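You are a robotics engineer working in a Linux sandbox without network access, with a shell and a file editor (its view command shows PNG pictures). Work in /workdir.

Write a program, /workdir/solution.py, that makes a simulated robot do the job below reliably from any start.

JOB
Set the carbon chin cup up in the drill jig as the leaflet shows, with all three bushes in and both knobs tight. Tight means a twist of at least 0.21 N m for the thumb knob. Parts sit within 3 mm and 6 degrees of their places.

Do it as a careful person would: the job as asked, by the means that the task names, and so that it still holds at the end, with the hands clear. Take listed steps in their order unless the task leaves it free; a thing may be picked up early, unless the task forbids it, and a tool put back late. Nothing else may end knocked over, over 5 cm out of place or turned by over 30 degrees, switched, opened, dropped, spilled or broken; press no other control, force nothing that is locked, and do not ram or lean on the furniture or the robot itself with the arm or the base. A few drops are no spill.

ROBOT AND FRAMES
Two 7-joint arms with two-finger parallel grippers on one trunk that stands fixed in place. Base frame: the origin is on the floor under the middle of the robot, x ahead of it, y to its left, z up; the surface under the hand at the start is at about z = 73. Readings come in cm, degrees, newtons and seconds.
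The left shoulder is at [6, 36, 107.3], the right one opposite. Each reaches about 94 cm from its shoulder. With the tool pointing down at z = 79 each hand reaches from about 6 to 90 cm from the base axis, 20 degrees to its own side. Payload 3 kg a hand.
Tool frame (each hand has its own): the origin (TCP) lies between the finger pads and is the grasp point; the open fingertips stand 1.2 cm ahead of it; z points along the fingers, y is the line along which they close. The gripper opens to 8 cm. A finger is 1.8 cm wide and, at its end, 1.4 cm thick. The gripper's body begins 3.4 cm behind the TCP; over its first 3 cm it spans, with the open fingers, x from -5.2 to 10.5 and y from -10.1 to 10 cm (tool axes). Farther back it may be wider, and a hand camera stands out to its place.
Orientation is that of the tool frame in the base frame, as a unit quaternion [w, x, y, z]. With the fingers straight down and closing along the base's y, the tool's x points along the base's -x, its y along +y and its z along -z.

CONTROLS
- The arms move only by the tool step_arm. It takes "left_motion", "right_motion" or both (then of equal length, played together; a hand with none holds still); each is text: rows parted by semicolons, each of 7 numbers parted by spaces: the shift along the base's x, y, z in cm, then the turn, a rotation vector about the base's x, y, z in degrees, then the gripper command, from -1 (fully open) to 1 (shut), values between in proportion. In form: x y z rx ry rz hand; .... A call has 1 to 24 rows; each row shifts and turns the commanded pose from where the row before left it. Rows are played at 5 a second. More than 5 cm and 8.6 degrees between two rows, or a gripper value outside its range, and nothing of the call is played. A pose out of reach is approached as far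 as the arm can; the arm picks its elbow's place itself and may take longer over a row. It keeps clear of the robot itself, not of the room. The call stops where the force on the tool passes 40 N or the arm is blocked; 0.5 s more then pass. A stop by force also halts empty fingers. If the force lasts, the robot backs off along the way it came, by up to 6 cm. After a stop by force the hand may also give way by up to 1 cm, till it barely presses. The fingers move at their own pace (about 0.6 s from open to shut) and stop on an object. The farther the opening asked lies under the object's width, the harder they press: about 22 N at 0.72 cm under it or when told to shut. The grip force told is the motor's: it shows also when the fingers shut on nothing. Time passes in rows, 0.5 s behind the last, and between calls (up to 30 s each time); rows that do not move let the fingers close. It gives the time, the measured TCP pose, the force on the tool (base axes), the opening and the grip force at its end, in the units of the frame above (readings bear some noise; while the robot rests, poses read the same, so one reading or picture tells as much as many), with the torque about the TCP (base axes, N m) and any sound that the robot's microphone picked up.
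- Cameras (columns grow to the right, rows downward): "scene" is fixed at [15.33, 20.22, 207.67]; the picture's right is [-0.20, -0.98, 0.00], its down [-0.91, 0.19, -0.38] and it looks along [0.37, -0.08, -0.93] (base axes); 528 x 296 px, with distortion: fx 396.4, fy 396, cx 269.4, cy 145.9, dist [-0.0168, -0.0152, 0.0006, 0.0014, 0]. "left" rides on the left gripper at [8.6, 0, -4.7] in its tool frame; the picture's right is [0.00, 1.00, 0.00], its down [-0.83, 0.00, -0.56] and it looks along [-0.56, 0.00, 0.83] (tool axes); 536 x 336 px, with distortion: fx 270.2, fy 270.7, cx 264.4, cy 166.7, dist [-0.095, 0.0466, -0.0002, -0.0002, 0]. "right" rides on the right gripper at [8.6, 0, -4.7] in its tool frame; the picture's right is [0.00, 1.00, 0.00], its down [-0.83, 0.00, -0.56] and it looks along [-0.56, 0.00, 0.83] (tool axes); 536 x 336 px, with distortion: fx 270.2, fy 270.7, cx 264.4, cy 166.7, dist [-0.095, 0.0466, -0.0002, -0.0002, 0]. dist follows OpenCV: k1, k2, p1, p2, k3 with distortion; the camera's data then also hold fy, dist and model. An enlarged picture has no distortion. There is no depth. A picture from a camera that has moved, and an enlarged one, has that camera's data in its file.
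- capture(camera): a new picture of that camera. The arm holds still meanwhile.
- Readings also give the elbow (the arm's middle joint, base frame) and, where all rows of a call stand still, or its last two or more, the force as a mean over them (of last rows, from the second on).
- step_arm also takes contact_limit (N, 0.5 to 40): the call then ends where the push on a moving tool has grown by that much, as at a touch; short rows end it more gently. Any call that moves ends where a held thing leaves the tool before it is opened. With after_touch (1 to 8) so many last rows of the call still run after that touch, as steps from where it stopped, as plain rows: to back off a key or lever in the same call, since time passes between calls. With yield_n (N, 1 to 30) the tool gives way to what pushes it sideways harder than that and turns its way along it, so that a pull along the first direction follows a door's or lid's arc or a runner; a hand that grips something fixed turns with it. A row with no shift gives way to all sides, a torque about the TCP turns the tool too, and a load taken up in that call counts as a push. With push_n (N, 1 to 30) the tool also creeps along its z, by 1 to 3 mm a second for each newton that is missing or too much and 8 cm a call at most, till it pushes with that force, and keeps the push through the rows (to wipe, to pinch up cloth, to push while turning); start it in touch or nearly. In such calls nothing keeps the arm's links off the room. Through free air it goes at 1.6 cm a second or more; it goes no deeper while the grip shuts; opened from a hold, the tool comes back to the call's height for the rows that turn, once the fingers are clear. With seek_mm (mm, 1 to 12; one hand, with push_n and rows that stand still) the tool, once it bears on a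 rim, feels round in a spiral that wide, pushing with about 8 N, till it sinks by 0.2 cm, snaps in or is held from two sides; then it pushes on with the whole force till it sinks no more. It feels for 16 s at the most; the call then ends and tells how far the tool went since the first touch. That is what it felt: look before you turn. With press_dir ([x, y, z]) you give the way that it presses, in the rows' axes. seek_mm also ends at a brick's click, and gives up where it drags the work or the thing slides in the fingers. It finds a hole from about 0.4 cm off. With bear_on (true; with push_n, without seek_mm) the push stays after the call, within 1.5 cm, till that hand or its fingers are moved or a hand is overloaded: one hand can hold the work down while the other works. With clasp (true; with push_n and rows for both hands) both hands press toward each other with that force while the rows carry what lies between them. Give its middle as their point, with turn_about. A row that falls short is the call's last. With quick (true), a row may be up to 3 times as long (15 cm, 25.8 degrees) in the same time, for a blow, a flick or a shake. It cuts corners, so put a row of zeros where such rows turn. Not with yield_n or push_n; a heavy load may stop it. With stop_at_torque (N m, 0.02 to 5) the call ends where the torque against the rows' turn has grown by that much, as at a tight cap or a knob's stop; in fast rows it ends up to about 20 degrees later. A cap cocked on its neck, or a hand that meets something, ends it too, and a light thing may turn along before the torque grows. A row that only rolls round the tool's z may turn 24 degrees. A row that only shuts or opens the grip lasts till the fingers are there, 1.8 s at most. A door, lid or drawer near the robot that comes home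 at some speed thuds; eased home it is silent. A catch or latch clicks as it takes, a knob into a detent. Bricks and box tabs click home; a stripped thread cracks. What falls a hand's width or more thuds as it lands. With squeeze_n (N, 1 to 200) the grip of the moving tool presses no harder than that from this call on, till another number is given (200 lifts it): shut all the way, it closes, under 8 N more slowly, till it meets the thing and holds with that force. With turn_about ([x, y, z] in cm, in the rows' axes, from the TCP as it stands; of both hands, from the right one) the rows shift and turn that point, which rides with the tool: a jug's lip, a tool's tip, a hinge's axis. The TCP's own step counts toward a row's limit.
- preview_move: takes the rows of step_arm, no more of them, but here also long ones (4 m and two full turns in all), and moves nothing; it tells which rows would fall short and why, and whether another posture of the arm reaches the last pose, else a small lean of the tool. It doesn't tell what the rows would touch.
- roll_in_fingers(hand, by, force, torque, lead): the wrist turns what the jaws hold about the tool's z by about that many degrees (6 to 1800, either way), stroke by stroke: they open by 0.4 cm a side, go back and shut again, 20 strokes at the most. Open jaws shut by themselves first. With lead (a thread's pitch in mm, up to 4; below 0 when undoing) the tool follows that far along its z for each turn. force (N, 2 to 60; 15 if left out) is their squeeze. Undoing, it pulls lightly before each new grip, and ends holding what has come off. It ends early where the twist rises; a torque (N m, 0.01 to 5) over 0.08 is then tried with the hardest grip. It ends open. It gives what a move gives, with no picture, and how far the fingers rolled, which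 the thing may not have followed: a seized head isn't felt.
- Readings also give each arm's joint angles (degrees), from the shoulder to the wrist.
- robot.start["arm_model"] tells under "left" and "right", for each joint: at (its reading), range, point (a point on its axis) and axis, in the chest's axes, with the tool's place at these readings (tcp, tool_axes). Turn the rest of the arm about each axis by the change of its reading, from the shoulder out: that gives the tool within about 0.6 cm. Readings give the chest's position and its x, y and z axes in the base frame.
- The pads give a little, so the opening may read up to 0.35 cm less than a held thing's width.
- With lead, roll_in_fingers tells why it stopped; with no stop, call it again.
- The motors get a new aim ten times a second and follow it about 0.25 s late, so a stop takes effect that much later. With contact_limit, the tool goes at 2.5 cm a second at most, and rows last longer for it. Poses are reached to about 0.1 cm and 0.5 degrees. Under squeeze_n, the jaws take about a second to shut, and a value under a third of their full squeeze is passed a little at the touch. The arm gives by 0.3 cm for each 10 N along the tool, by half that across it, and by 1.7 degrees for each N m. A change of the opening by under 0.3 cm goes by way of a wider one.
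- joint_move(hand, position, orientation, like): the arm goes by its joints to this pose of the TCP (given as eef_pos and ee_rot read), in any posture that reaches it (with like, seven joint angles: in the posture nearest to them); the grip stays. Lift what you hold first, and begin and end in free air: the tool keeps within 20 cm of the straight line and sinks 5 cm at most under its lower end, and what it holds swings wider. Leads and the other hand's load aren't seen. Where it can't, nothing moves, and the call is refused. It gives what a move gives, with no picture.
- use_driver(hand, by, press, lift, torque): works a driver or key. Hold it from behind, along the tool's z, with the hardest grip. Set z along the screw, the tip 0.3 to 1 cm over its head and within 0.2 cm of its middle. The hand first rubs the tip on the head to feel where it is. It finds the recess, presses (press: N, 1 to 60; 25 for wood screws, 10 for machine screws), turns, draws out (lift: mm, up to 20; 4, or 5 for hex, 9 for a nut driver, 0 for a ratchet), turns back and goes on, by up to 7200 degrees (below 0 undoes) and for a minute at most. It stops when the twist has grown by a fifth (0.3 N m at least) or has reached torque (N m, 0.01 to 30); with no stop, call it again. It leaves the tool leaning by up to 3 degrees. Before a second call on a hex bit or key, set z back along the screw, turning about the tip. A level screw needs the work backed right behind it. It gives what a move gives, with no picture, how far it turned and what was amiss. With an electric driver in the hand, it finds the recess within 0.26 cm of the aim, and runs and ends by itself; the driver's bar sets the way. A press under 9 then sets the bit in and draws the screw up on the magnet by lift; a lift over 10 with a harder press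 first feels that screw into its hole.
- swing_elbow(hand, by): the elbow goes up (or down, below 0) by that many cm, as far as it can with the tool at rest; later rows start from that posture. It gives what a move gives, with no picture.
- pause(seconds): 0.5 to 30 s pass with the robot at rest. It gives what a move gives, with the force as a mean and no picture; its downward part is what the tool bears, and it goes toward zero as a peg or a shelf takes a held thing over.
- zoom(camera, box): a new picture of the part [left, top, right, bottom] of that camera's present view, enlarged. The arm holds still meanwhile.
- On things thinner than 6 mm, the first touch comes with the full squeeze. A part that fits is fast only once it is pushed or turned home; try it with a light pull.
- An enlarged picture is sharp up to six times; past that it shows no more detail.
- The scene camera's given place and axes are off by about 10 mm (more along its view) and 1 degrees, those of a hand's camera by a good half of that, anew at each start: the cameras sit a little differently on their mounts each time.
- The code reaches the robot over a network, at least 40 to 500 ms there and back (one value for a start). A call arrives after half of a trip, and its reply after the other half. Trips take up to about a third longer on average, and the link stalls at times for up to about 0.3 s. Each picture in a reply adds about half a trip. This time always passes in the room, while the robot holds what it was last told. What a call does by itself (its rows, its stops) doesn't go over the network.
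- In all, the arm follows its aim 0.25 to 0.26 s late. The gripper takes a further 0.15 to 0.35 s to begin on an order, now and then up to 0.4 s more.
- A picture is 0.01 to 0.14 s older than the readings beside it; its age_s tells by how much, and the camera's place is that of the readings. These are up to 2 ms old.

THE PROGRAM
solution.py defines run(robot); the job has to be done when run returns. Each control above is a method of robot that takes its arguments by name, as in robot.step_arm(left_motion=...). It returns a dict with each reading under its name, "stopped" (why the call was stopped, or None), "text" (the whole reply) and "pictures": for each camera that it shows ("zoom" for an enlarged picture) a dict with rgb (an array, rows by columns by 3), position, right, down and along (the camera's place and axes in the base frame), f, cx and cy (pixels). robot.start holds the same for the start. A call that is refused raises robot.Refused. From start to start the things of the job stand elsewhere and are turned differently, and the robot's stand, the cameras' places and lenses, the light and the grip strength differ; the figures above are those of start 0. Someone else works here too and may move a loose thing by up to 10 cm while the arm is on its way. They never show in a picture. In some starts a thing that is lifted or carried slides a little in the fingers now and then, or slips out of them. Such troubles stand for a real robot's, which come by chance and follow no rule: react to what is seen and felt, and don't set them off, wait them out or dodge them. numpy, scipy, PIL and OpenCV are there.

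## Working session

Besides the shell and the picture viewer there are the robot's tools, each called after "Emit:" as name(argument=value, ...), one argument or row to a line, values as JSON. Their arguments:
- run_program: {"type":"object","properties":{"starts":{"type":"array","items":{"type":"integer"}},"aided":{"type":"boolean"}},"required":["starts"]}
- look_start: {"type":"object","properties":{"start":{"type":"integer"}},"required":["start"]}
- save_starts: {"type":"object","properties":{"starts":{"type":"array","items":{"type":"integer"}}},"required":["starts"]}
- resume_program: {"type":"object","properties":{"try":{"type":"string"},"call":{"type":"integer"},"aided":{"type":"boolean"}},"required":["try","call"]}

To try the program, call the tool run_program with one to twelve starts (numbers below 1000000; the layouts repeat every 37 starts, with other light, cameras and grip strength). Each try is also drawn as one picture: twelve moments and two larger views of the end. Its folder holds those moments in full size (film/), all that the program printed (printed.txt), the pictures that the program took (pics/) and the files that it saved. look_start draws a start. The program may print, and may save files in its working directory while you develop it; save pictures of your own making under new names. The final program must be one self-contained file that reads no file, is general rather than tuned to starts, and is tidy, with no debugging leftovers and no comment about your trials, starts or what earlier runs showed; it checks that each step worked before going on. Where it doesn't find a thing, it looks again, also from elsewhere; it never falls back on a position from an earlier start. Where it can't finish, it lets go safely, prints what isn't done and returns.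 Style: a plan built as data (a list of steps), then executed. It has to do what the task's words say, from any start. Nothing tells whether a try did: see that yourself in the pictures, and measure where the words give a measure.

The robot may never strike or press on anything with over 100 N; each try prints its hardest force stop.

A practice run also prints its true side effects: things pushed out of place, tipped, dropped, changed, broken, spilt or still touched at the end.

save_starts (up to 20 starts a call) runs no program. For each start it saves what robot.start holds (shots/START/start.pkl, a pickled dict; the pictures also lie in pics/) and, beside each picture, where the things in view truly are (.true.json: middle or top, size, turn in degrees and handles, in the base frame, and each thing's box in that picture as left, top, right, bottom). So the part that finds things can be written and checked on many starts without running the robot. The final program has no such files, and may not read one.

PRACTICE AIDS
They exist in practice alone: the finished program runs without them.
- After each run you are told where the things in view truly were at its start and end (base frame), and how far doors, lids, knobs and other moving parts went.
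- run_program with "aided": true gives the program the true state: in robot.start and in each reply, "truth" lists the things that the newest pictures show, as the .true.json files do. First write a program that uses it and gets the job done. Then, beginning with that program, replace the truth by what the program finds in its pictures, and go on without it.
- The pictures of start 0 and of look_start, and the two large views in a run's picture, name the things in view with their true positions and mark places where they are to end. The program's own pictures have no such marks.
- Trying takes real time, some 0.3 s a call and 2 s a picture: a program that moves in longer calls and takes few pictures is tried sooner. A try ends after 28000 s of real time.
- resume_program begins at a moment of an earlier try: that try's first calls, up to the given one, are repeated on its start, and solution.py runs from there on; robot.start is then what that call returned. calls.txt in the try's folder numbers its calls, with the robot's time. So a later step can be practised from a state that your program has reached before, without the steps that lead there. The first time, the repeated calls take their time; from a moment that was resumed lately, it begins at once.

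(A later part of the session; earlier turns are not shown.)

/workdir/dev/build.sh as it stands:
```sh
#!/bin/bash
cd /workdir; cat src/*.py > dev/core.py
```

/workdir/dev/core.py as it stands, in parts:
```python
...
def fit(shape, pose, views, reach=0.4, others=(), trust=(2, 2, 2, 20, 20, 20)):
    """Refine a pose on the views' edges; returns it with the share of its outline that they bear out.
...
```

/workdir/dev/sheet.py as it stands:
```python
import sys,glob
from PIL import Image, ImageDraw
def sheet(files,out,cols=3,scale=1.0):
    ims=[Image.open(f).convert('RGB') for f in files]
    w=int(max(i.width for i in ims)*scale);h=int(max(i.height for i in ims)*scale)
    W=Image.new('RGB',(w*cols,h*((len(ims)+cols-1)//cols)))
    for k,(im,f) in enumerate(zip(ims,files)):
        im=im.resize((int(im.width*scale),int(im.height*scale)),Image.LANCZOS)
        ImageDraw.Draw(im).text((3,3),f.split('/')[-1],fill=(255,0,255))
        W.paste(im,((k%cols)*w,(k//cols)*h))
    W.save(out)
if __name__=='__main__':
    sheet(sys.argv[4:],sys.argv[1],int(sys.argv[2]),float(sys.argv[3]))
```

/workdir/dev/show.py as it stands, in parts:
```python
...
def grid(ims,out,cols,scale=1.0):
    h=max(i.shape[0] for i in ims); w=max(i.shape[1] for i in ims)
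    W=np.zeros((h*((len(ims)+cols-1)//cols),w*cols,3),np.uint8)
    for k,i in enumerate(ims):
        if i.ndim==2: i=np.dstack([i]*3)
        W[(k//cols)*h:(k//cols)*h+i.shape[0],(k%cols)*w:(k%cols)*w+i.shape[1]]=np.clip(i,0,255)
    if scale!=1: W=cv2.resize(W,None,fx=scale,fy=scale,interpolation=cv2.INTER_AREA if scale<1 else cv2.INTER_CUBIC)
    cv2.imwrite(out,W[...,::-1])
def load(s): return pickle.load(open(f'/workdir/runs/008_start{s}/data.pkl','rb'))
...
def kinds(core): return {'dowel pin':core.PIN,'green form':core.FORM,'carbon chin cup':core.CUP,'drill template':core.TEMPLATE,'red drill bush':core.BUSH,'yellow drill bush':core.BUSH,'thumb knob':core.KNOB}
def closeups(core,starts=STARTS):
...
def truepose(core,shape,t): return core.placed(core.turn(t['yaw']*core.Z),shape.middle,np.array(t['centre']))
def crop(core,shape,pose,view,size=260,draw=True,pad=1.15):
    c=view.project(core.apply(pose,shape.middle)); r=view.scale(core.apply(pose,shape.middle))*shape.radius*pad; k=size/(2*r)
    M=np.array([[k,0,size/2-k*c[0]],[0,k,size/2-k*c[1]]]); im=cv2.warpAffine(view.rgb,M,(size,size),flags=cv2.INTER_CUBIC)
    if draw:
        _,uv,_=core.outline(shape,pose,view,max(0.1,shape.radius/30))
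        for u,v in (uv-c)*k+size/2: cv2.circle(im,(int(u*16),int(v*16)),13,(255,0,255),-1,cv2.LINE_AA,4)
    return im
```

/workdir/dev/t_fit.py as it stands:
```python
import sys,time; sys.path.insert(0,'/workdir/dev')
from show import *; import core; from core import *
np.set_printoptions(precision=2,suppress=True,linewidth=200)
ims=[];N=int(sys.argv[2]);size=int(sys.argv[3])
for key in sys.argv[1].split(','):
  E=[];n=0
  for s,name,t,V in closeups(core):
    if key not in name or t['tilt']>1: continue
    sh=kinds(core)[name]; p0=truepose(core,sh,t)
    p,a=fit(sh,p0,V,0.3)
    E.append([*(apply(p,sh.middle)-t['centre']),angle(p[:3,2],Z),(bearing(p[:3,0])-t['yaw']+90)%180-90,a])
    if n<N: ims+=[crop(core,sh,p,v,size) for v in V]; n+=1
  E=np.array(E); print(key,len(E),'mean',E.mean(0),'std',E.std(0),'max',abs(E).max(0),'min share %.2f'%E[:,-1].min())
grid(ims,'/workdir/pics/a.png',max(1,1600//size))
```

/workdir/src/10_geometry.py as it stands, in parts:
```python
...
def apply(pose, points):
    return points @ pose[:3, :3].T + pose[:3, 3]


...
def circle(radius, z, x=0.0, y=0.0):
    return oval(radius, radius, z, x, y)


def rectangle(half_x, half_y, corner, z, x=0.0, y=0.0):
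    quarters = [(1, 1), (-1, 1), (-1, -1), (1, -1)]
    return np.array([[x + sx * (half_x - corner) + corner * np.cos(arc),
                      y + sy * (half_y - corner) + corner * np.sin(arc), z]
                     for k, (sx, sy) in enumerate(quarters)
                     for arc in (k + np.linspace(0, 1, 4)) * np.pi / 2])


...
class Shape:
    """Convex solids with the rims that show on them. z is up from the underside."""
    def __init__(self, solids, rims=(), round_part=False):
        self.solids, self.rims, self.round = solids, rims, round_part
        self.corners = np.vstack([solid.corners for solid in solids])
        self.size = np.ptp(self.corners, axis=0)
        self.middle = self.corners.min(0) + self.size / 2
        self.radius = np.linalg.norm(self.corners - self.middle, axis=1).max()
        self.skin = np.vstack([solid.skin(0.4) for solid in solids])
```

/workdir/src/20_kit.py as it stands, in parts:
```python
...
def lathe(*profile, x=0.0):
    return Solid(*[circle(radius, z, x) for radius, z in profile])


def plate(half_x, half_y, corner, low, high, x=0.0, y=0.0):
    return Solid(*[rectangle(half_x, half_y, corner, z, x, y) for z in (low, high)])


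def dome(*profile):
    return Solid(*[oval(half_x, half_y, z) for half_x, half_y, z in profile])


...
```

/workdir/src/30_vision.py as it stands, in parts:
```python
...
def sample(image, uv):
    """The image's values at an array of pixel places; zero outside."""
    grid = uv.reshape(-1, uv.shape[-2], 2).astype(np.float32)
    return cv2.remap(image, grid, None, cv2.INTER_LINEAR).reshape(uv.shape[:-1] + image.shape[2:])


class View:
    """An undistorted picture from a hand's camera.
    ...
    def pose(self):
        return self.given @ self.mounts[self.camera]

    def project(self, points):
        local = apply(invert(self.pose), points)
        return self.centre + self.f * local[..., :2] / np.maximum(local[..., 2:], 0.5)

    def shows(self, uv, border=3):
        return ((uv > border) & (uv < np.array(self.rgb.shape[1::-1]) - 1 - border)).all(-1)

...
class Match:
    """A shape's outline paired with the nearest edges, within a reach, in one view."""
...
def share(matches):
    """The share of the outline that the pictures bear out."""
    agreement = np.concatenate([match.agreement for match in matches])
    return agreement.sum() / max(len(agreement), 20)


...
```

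View /workdir/pics/a.png

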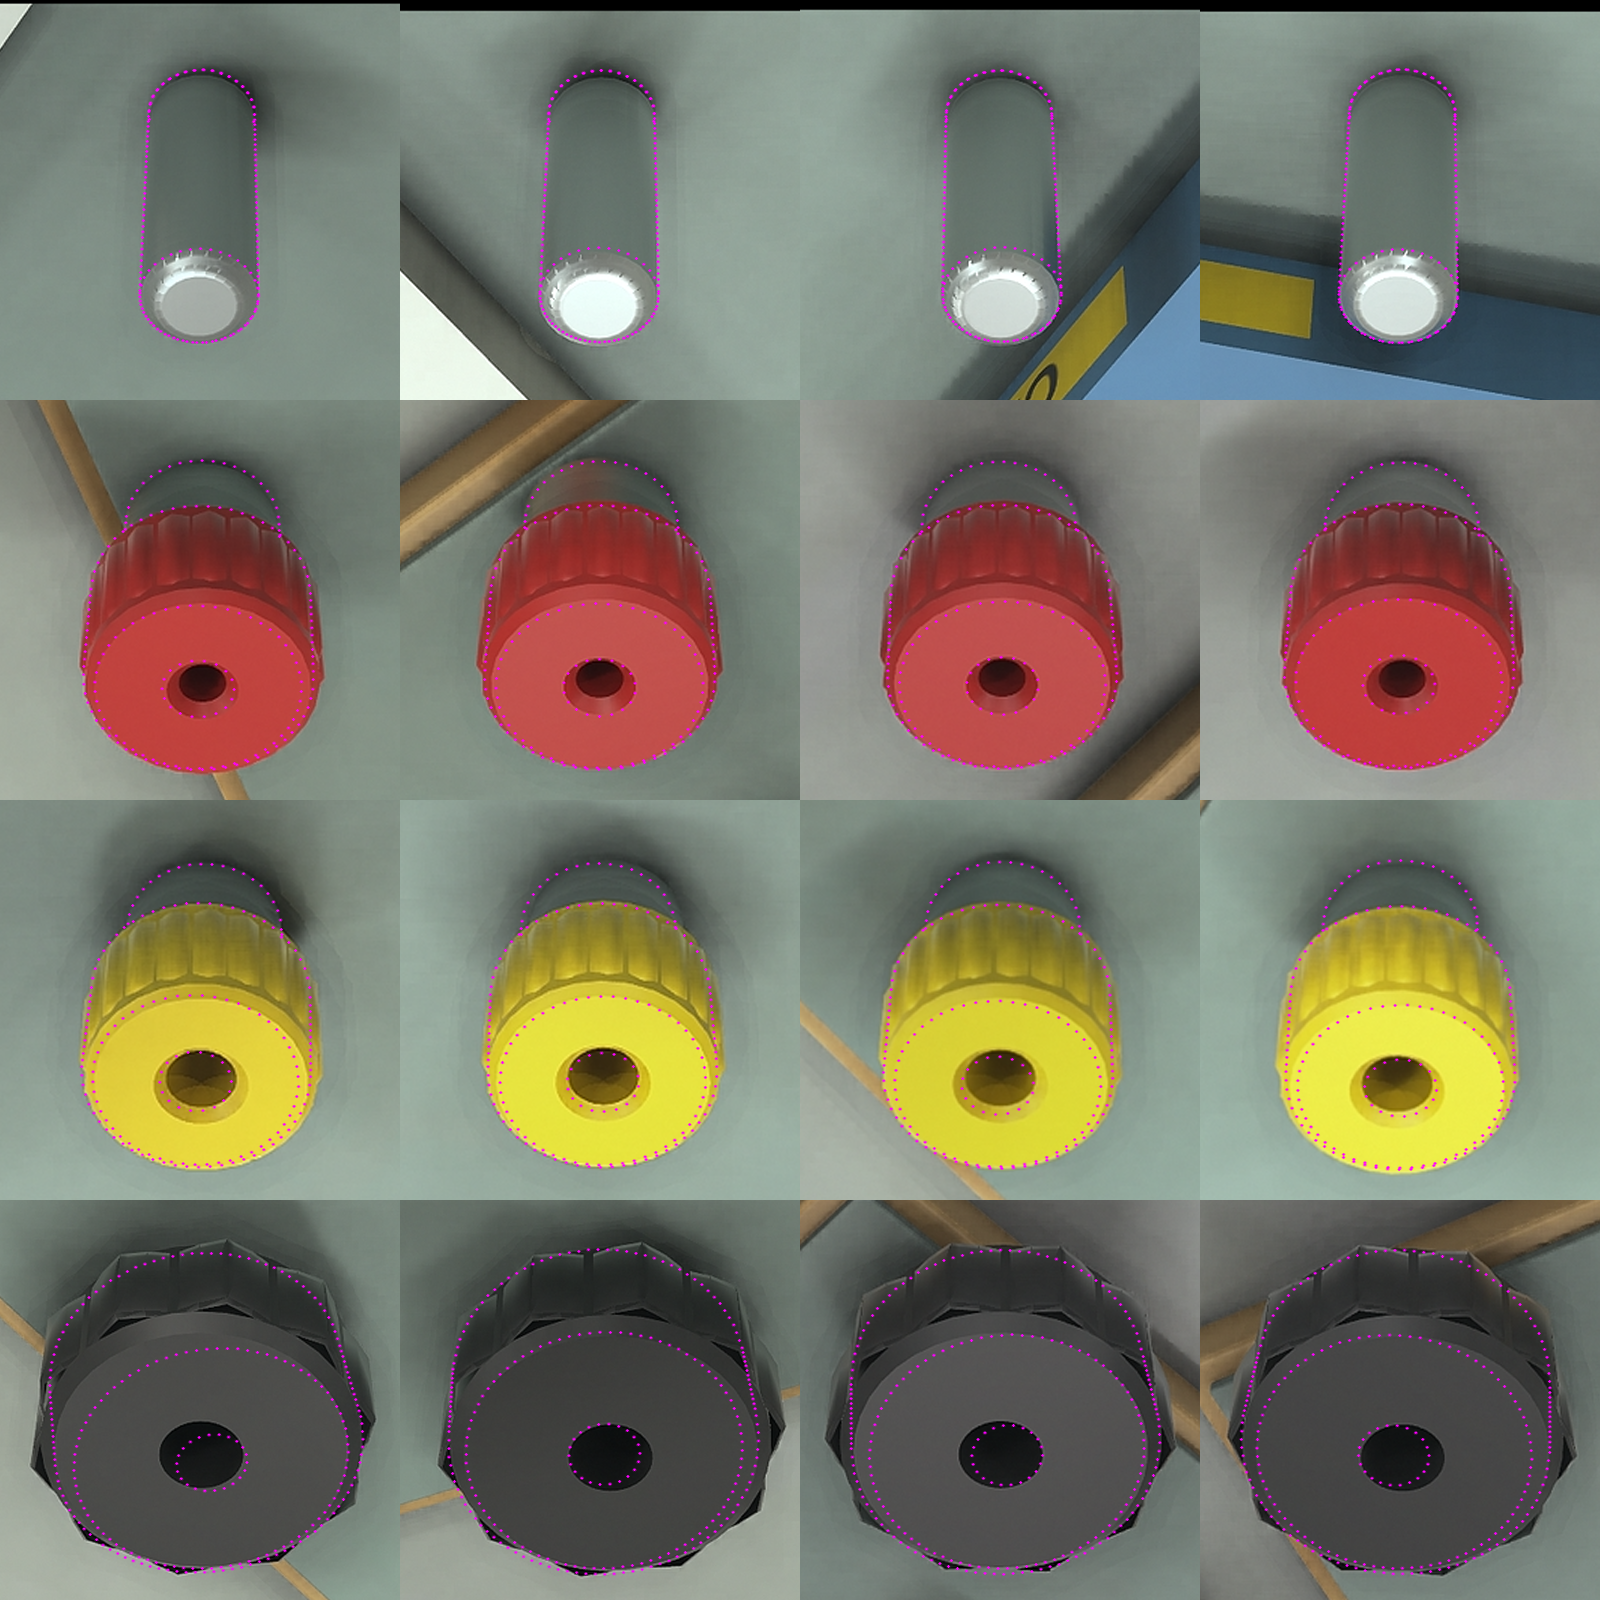

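```bash
cd /workdir && cat > dev/v2.py <<'E'
import sys,time; sys.path.insert(0,'/workdir/dev')
from show import *; import core; from core import *
ims=[]
for s,name,t,V in closeups(core):
    if t['tilt']>20 and ('bush' in name or 'knob' in name or 'pin' in name):
        sh=kinds(core)[name]; p=truepose(core,sh,t); print(s,name,t)
        ims+=[crop(core,sh,p,v,380,False,1.2) for v in V]
grid(ims,'/workdir/pics/a.png',4)
E
python3 dev/v2.py
```

```text
2 red drill bush {'name': 'red drill bush', 'centre': [55.3, -32.7, 73.9], 'size': [2.0, 1.9, 2.5], 'yaw': -163.0, 'tilt': 90, 'foot_top_z': [72.6, 75.3]}
3 yellow drill bush {'name': 'yellow drill bush', 'centre': [52.0, -11.1, 73.9], 'size': [2.0, 1.9, 2.5], 'yaw': -63.0, 'tilt': 90, 'foot_top_z': [72.6, 75.3]}
11 thumb knob {'name': 'thumb knob', 'centre': [48.7, -29.5, 74.4], 'size': [3.3, 3.1, 2.2], 'yaw': -71.0, 'tilt': 49, 'foot_top_z': [72.1, 76.8]}
13 red drill bush {'name': 'red drill bush', 'centre': [78.4, -9.6, 73.9], 'size': [2.0, 1.9, 2.5], 'yaw': -90.0, 'tilt': 90, 'foot_top_z': [72.7, 75.2]}
15 yellow drill bush {'name': 'yellow drill bush', 'centre': [56.2, -41.2, 74.3], 'size': [2.0, 1.9, 2.5], 'yaw': -107.0, 'tilt': 180, 'foot_top_z': [73.0, 75.5]}
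17 thumb knob {'name': 'thumb knob', 'centre': [52.9, -8.5, 74.6], 'size': [3.3, 3.1, 2.2], 'yaw': -121.0, 'tilt': 90, 'foot_top_z': [73.0, 76.1]}
18 thumb knob {'name': 'thumb knob', 'centre': [62.5, -23.8, 74.6], 'size': [3.3, 3.1, 2.2], 'yaw': -138.0, 'tilt': 90, 'foot_top_z': [72.3, 76.8]}
```

View /workdir/pics/a.png

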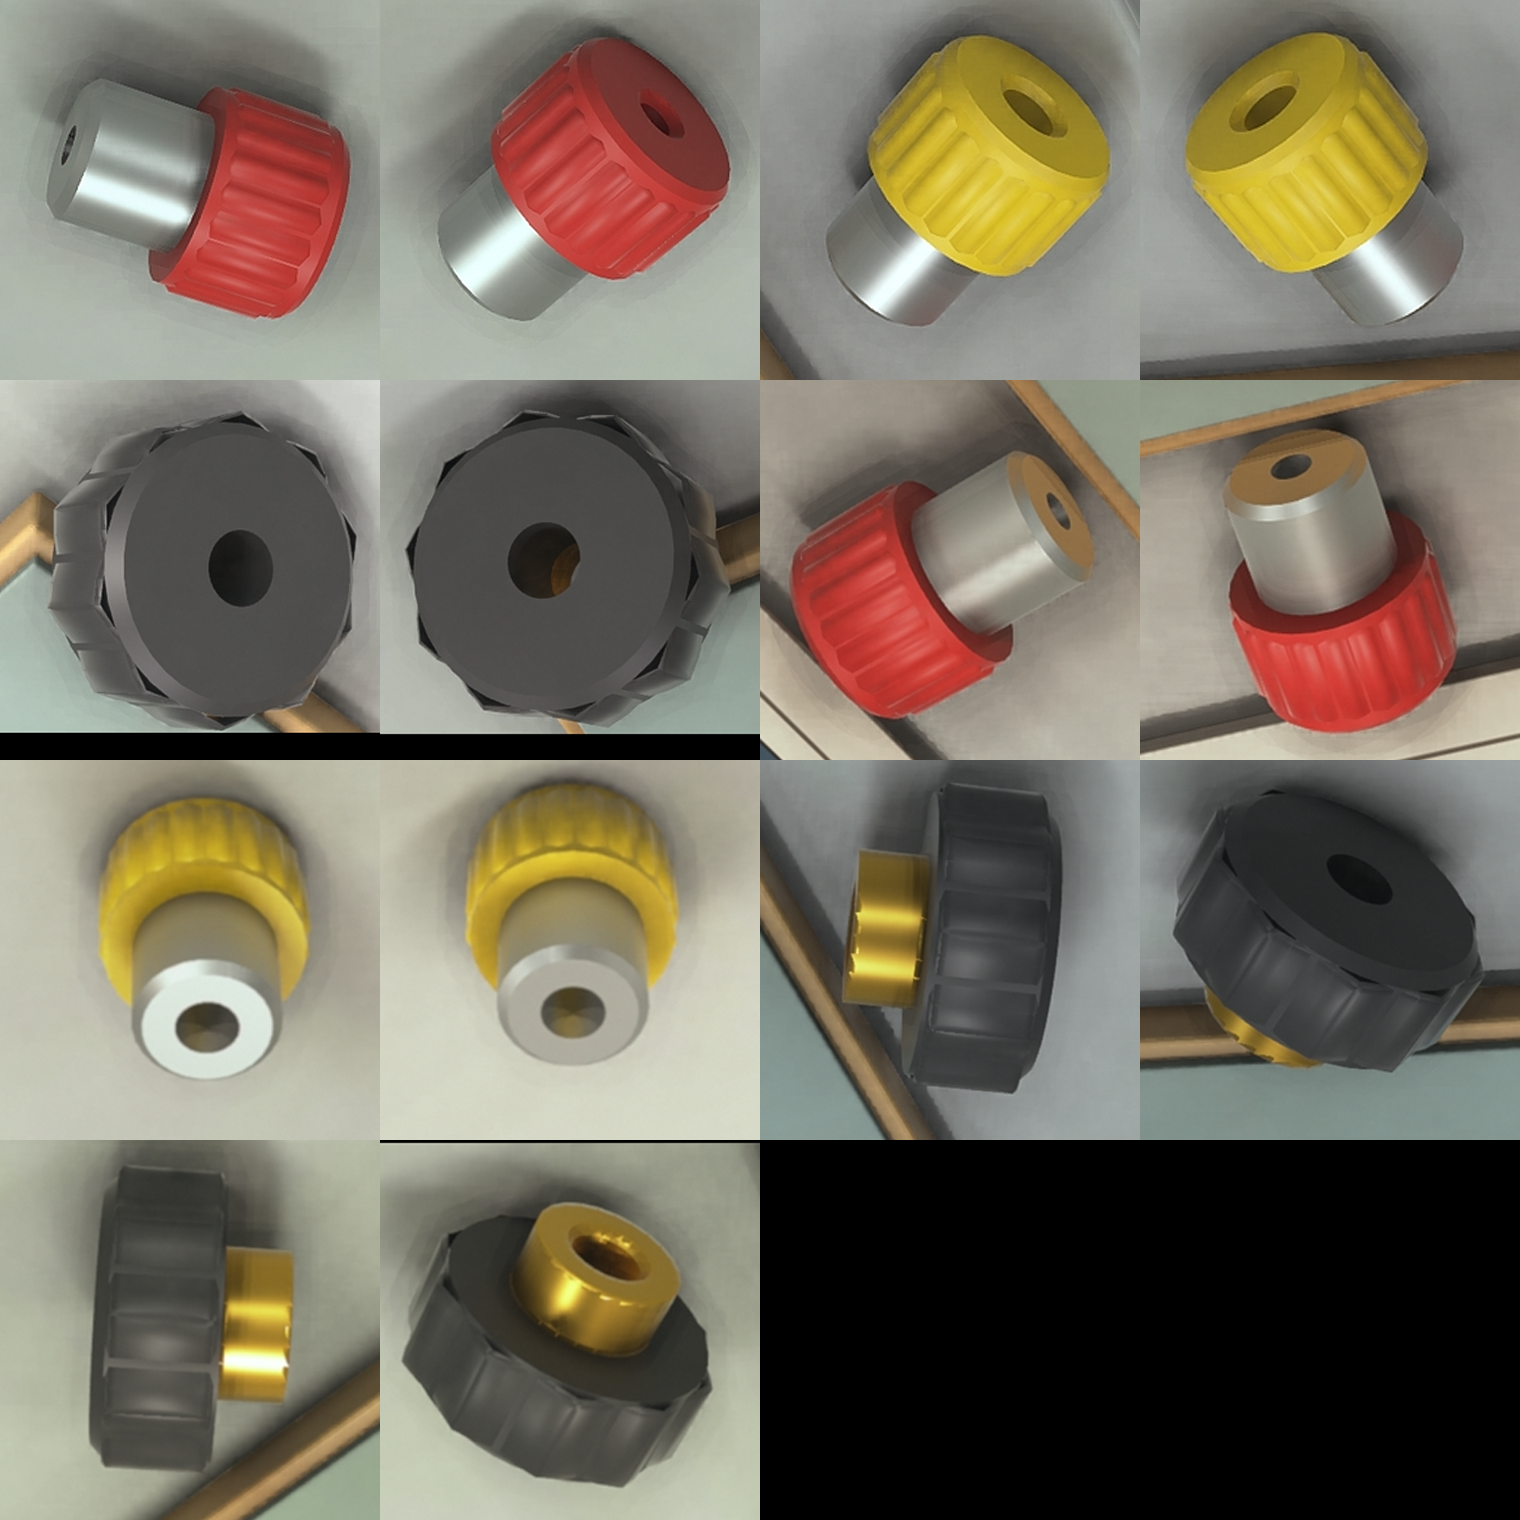

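```bash
cd /workdir && python3 dev/t_fit.py form,cup,template 2 530 && python3 -c "
import cv2
im=cv2.imread('/workdir/pics/a.png'); h=530
import numpy as np
T=[im[r*h+90:r*h+440,c*h:(c+1)*h] for r in range(4) for c in range(3)]
cv2.imwrite('/workdir/pics/a.png',np.vstack([np.hstack(T[i:i+3]) for i in range(0,12,3)]))"
```

```text
form 11 mean [0.01 0.02 0.04 0.22 0.17 0.8 ] std [0.03 0.04 0.04 0.1  0.28 0.03] max [0.07 0.08 0.13 0.39 0.66 0.84] min share 0.73
cup 7 mean [-0.01 -0.   -0.01  3.15 -0.15  0.55] std [0.06 0.06 0.06 2.2  0.86 0.07] max [0.11 0.09 0.11 8.36 1.77 0.66] min share 0.47
template 10 mean [ 0.   -0.   -0.02  0.55  0.03  0.76] std [0.05 0.03 0.09 0.5  0.17 0.03] max [0.11 0.05 0.28 1.92 0.32 0.82] min share 0.69
```

View /workdir/pics/a.png

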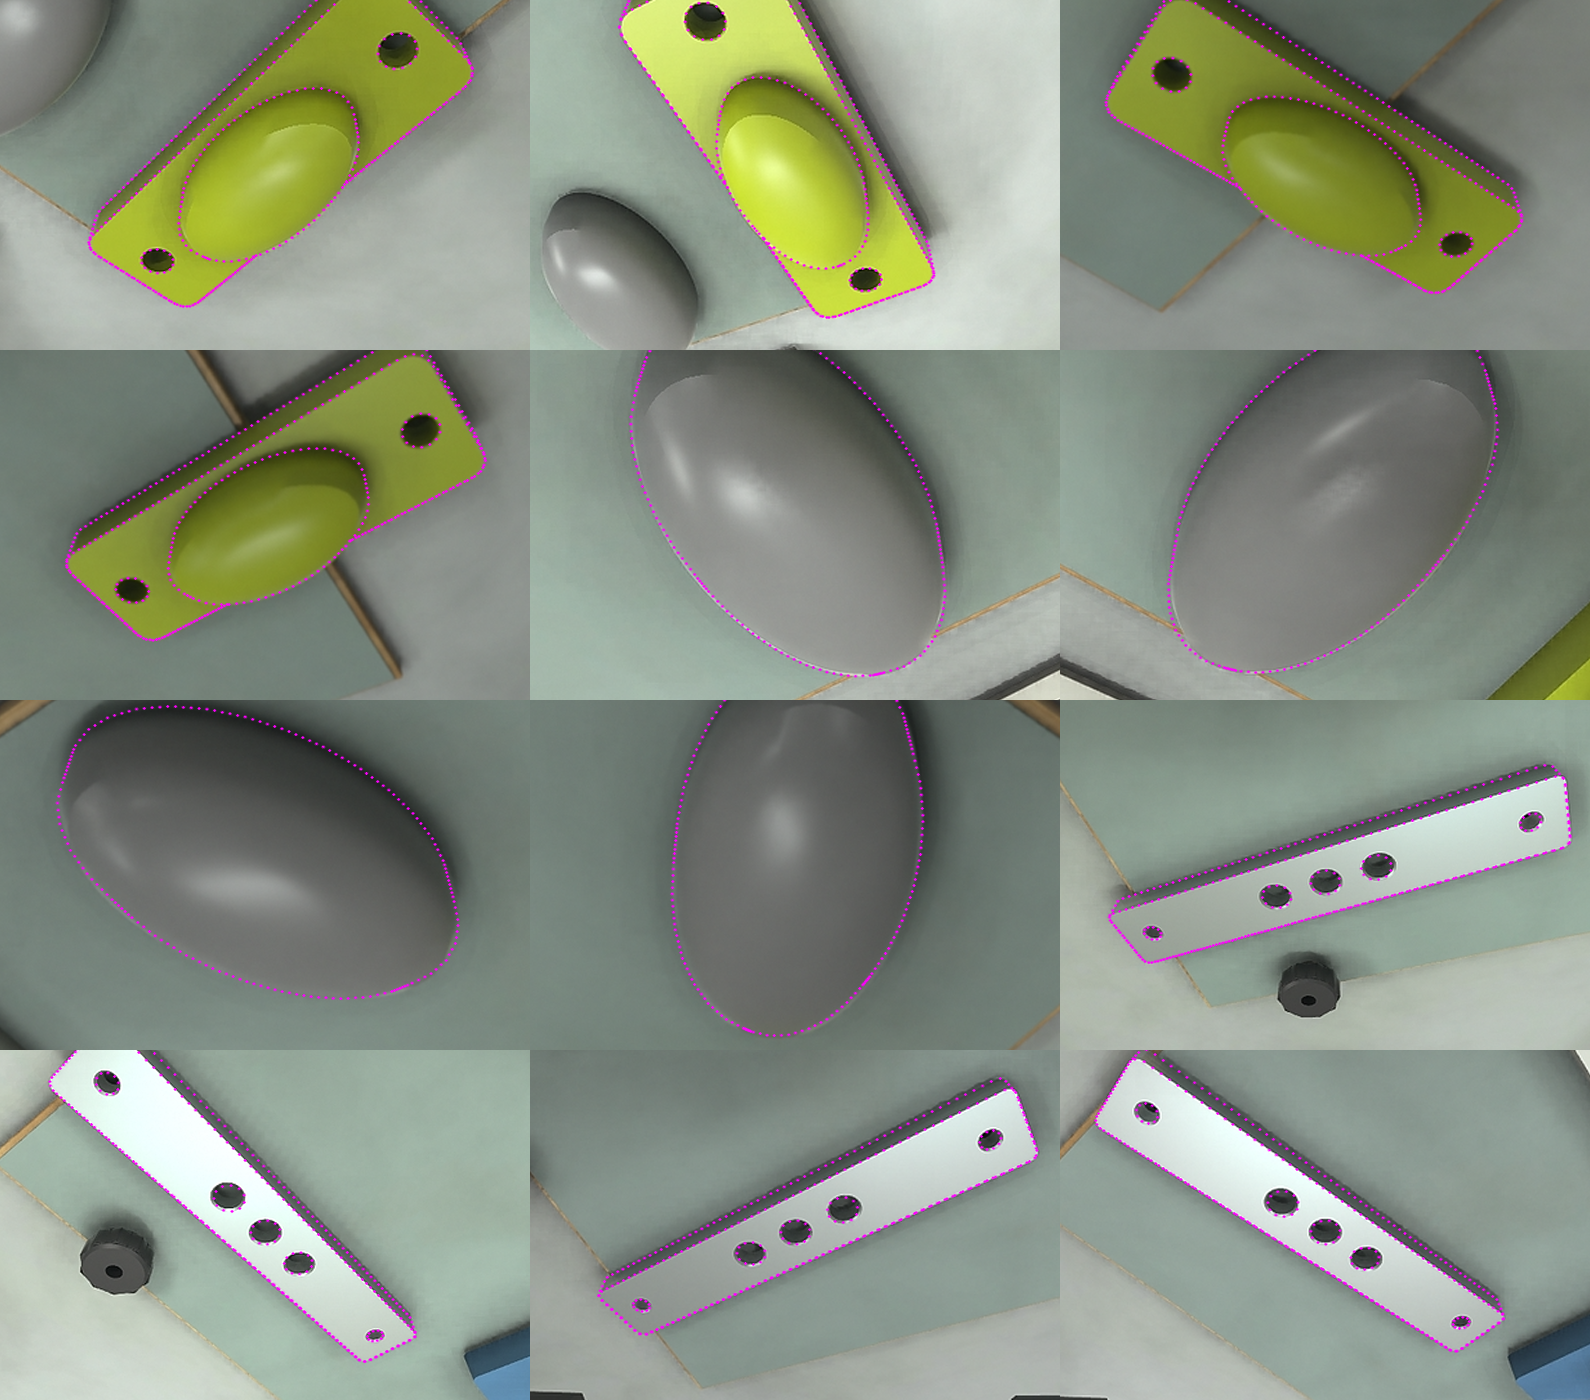

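```bash
cd /workdir && python3 - <<'E'
g=open('src/10_geometry.py').read()
g=g.replace("        self.skin = np.vstack([solid.skin(0.4) for solid in solids])\n","""
    @cached_property
    def skin(self):
        return np.vstack([solid.skin(0.4) for solid in self.solids])
""").replace("import cv2\n","from functools import cached_property\n\nimport cv2\n")
open('src/10_geometry.py','w').write(g)
E
dev/build.sh; cat > dev/t_dims.py <<'E'
import sys,time; sys.path.insert(0,'/workdir/dev')
from show import *; import core; from core import *
np.set_printoptions(precision=3,suppress=True,linewidth=200)
def ell(a,b,z0,h,zs): return [(a*np.cos(t),b*np.cos(t),z0+h*np.sin(t)) for t in np.radians([0,20,40,60,80])]
M={
'pin':(lambda p:Shape([lathe((p[0],0),(p[1],p[2]),(p[1],3.6-p[2]),(p[0],3.6))],[circle(p[1],3.6-p[2]),circle(p[3],3.6)],True),[.45,.6,.15,.42]),
'red':(lambda p:Shape([lathe((.6,0),(p[0],.1),(p[0],p[1])),lathe((p[2],p[1]),(p[3],p[1]+.12),(p[3],2.3),(p[2],2.42),(p[4],2.5))],[circle(p[4],2.5),circle(p[5],2.5),circle(p[6],2.4)],True),[.7,1.2,.94,.99,.86,.31,.2]),
'yellow':(lambda p:Shape([lathe((.6,0),(p[0],.1),(p[0],p[1])),lathe((p[2],p[1]),(p[3],p[1]+.12),(p[3],2.3),(p[2],2.42),(p[4],2.5))],[circle(p[4],2.5),circle(p[5],2.5),circle(p[6],2.4)],True),[.7,1.2,.94,.99,.86,.41,.3]),
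'knob':(lambda p:Shape([lathe((.8,0),(.8,.8)),lathe((p[0],p[1]),(p[0],p[2]),(p[3],2.2))],[circle(p[3],2.2),circle(p[4],2.2)],True),[1.61,.85,2.03,1.42,.41]),
'cup':(lambda p:Shape([dome((p[0],p[1],0),(p[2],p[3],p[4]),(p[2]*p[5],p[3]*p[5],2.3),(p[2]*p[6],p[3]*p[6],2.75),(p[2]*.2,p[3]*.2,2.97))]),[4.55,2.5,4.4,2.45,1.5,.82,.55]),
'form':(lambda p:Shape([plate(7.8,2.7,p[0],0,p[1]),dome((p[2],p[3],p[1]),(p[4],p[5],p[6]),(p[4]*p[7],p[5]*p[7],3.7),(p[4]*p[8],p[5]*p[8],4.1),(.7,.4,4.28))],[rectangle(7.8,2.7,p[0],p[1])]+[circle(p[9],p[1],x) for x in(-p[10],p[10])]),[.7,1.6,4.1,2.2,4,2.15,3,.82,.55,.66,6.4]),
'template':(lambda p:Shape([plate(p[5],p[6],p[0],0,1.2)],[rectangle(p[5],p[6],p[0],1.2)]+[circle(p[1],1.2,x) for x in(-p[2],0,p[2])]+[circle(p[3],1.2,x) for x in(-p[4],p[4])]),[.4,.75,2.6,.48,9.8,11.4,1.9]),
}
C=closeups(core); cal=pickle.load(open('/workdir/dev/cal.pkl','rb'))
for key in sys.argv[1].split(','):
    f,p=M[key]; p=np.array(p,float); S=[]
    for s,name,t,V in C:
        if key in name and t['tilt']<1 and len(S)<9:
            q=truepose(core,f(p),t); q[2,3]=round(t['foot_top_z'][0])+cal[s][0][2,3]-74; S.append([q,V])
    def score(p):
        sh=f(p); return np.mean([share([Match(sh,q,v,.12) for v in V]) for q,V in S])
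    for step in(.08,.05,.03,.02):
        for e in S: e[0],_=fit(f(p),e[0],e[1],.12,trust=(1,1,.001,.01,.01,5))
        for k in range(len(p)):
            c=[p+np.eye(len(p))[k]*step*d for d in(-1,0,1)]; p=c[int(np.argmax([score(x) for x in c]))]
    print(key,p,'%.3f'%score(p),flush=True)
E
(python3 dev/t_dims.py pin,red,yellow,knob & python3 dev/t_dims.py cup,form,template; wait)
```

```text
pin [0.27 0.6  0.09 0.42] 0.720
cup [4.53 2.5  4.46 2.51 1.56 0.85 0.37] 0.539
red [0.65 1.15 0.92 1.01 0.96 0.18 0.02] 0.703
form [0.8  1.6  4.   2.26 3.93 2.23 3.05 0.82 0.37 0.63 6.4 ] 0.792
yellow [0.65 1.19 0.94 1.   0.97 0.3  0.12] 0.739
knob [1.69 0.88 2.03 1.5  0.42] 0.602
template [ 0.37  0.75  2.69  0.48  9.78 11.4   1.92] 0.766
```

```bash
cd /workdir && cat > dev/v3.py <<'E'
import sys,time; sys.path.insert(0,'/workdir/dev')
from show import *; import core; from core import *
cal=pickle.load(open('/workdir/dev/cal.pkl','rb'))
ims=[]
for s in map(int,sys.argv[1].split(',')):
    D=load(s); jig,mounts=cal[s]
    V=[View(d['pic'],d['hand'],mounts) for d in D['data'] if d['tag'] in('survey','front')]
    k=15; xs=np.arange(50*k,-50*k,-1)/k; ys=np.arange(-24*k,24*k)/k
    P=apply(jig,np.stack([*np.meshgrid(xs,ys),np.full((len(ys),len(xs)),1.4)],-1))
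    best=np.full(P.shape[:2],1e9); out=np.zeros(P.shape,np.uint8)
    for v in V:
        uv=v.project(P); ok=v.shows(uv)&(uv[...,1]<255); d=np.linalg.norm(P-v.pose[:3,3],axis=-1); ok&=d<best
        best[ok]=d[ok]; out[ok]=sample(v.rgb,uv)[ok]
    for x in range(-50,51,5): cv2.line(out,((50-x)*k,0),((50-x)*k,12),(255,0,0)); cv2.putText(out,str(x),((50-x)*k-8,24),0,.4,(255,0,0))
    for y in range(-20,21,5): cv2.line(out,(0,(y+24)*k),(12,(y+24)*k),(255,0,0)); cv2.putText(out,str(y),(14,(y+24)*k+4),0,.4,(255,0,0))
    ims.append(out)
grid(ims,'/workdir/pics/a.png',1)
E
python3 dev/v3.py 8,14
```

```text
(no output)
```

View /workdir/pics/a.png

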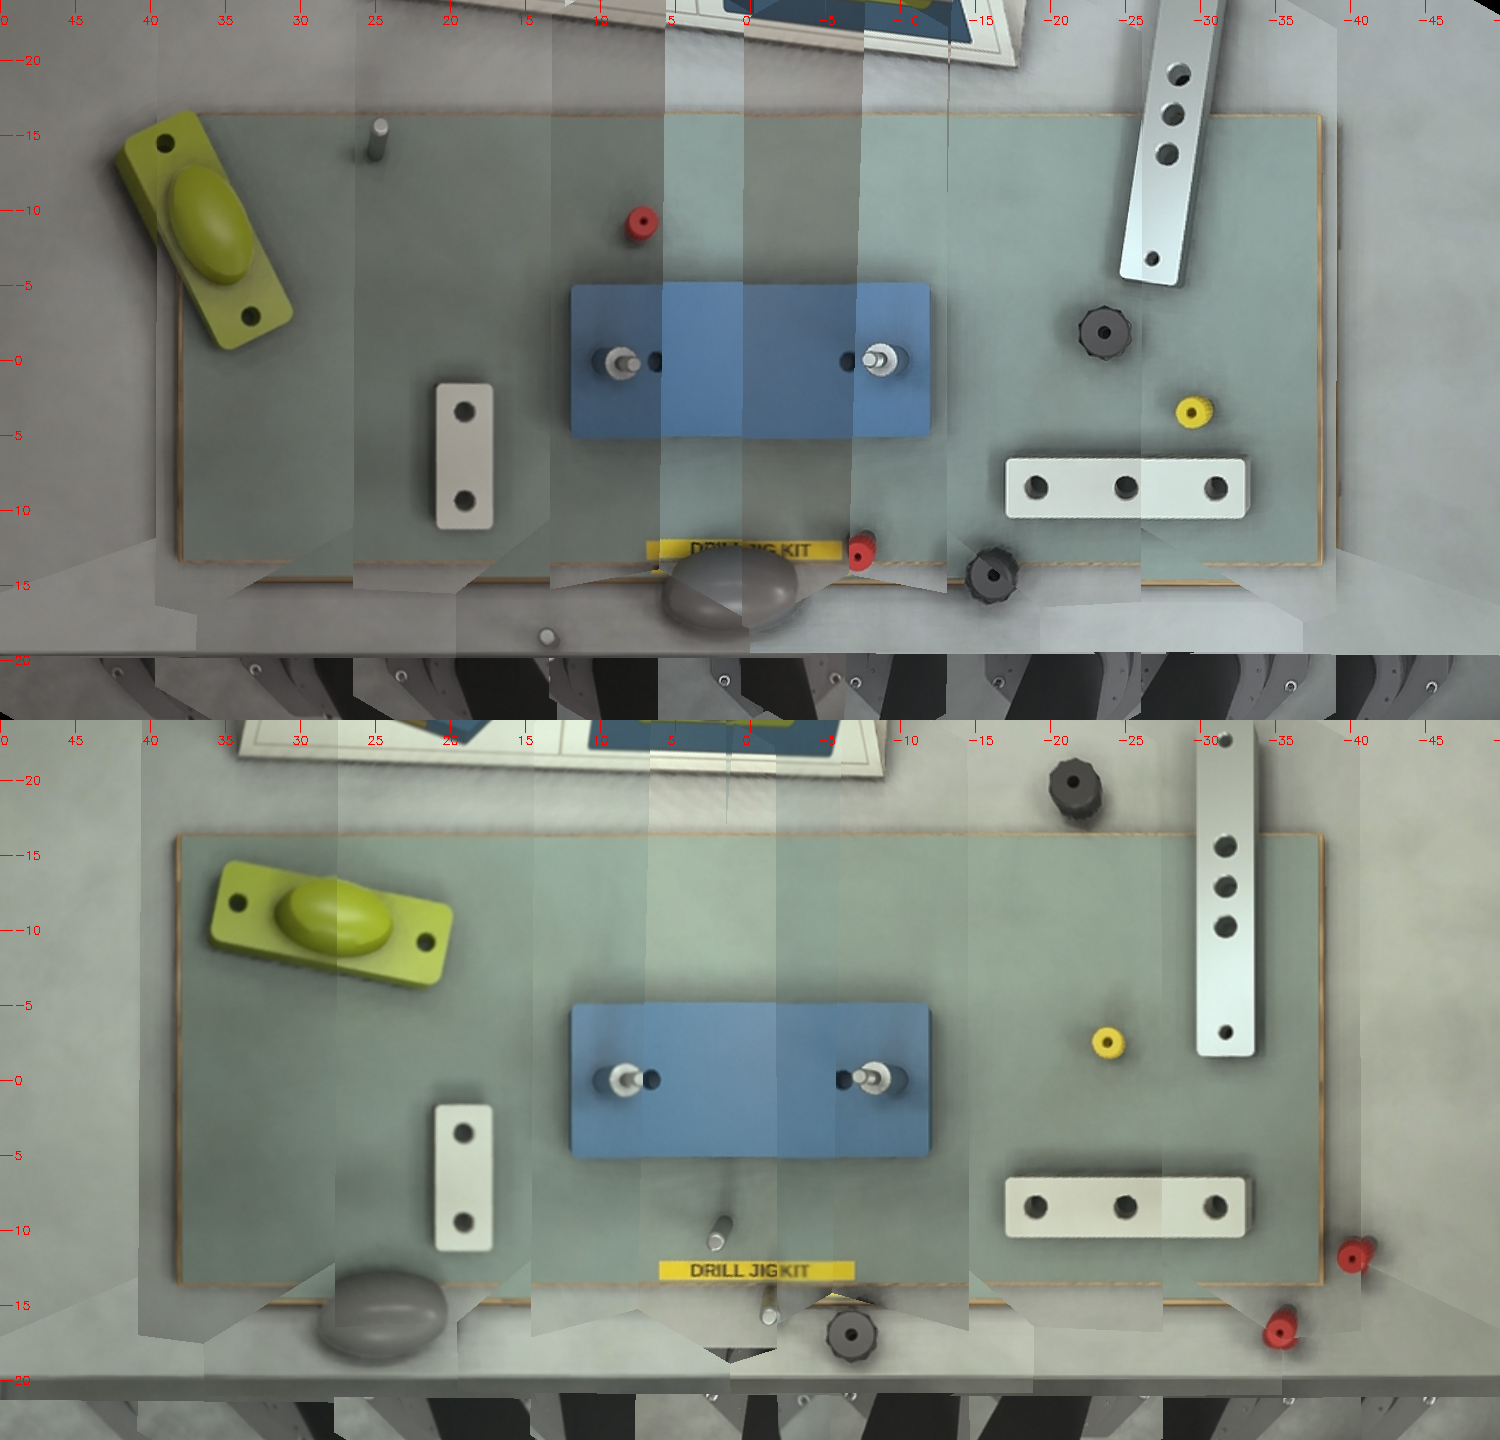

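```bash
cd /workdir && python3 - <<'E'
import json,glob,numpy as np
for s in range(20):
    T={}
    for f in glob.glob(f'shots/{s}/**/*.true.json',recursive=True):
        d=json.load(open(f)); d=d if isinstance(d,list) else d.get('things',d)
        for t in d: T[(t['name'],tuple(t['centre']))]=t
    b=[t for t in T.values() if t['name']=='drill jig base'][0]; l=[t for t in T.values() if 'leaflet' in t['name']]
    B=np.array(b['centre'])
    print(s,B[:2],b['yaw'],[((np.array(t['centre'])-B)[:2].round(1),t['yaw']) for t in l],len(T),{t['name'] for t in T.values()}-{'dowel pin','green form','carbon chin cup','drill template','red drill bush','yellow drill bush','thumb knob','drill jig base','drill jig kit board','drill jig leaflet'})
E
python3 dev/sheet.py pics/a.png 3 1 $(for s in 1 5 6 10 12 16; do ls shots/$s/pics/*scene.png; done)
```

```text
0 [59.3 12. ] -90.0 [(array([31.8,  6.5]), -93.0)] 13 set()
1 [64.3 -3. ] -90.0 [] 12 set()
2 [59.3 12. ] -90.0 [] 12 set()
3 [69.3  7. ] -90.0 [(array([30.8, 11.4]), -92.0)] 13 set()
4 [64.3 -3. ] -90.0 [] 12 set()
5 [64.3 12. ] -90.0 [] 12 set()
6 [69.3  2. ] -90.0 [(array([32.4,  5.2]), -87.0)] 13 set()
7 [54.3 -3. ] -90.0 [(array([34.5, -2.9]), -76.0)] 12 set()
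8 [69.3  7. ] -90.0 [] 12 set()
9 [59.3 -3. ] -90.0 [(array([33.5,  4.1]), -99.0)] 13 set()
10 [59.3 12. ] -90.0 [(array([34.2,  4.1]), -88.0)] 13 set()
11 [64.3  7. ] -90.0 [] 12 set()
12 [64.3  7. ] -90.0 [] 12 set()
13 [59.3 -3. ] -90.0 [(array([30.5,  5.9]), -89.0)] 13 set()
14 [64.3  2. ] -90.0 [(array([32. , 12.2]), -92.0)] 13 set()
15 [64.3  2. ] -90.0 [] 12 set()
16 [64.3  7. ] -90.0 [] 12 set()
17 [69.3 12. ] -90.0 [] 12 set()
18 [69.3 17. ] -90.0 [] 12 set()
19 [64.3  2. ] -90.0 [(array([33.8,  6.5]), -91.0)] 13 set()
```

View /workdir/pics/a.png

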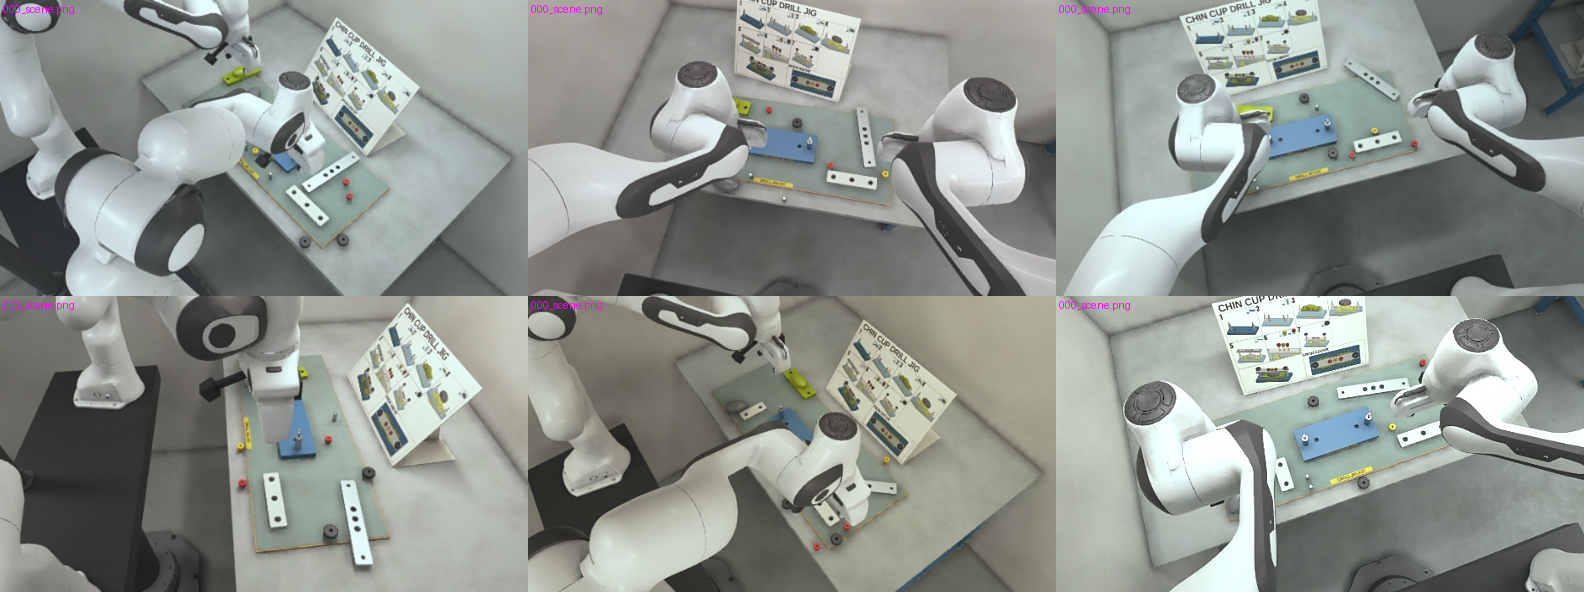

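```bash
cd /workdir && python3 - <<'E'
import pickle,sys; sys.path.insert(0,'dev')
from show import *
L=pickle.load(open('runs/007_start0/log.pkl','rb'))
print(len(L),[ (i,h,round(p['f'])) for i,(h,p,_) in enumerate(L)])
grid([p['rgb'] for h,p,_ in L][:12],'pics/a.png',3)
E
```

```text
31 [(0, 'left', 360), (1, 'left', 257), (2, 'right', 574), (3, 'left', 257), (4, 'right', 711), (5, 'right', 728), (6, 'left', 362), (7, 'left', 257), (8, 'right', 582), (9, 'left', 257), (10, 'right', 702), (11, 'right', 721), (12, 'right', 348), (13, 'right', 257), (14, 'left', 577), (15, 'right', 257), (16, 'left', 669), (17, 'left', 689), (18, 'right', 346), (19, 'right', 257), (20, 'left', 1520), (21, 'right', 257), (22, 'left', 665), (23, 'left', 671), (24, 'right', 347), (25, 'right', 257), (26, 'left', 713), (27, 'right', 257), (28, 'left', 789), (29, 'left', 1561), (30, 'left', 1561)]
```

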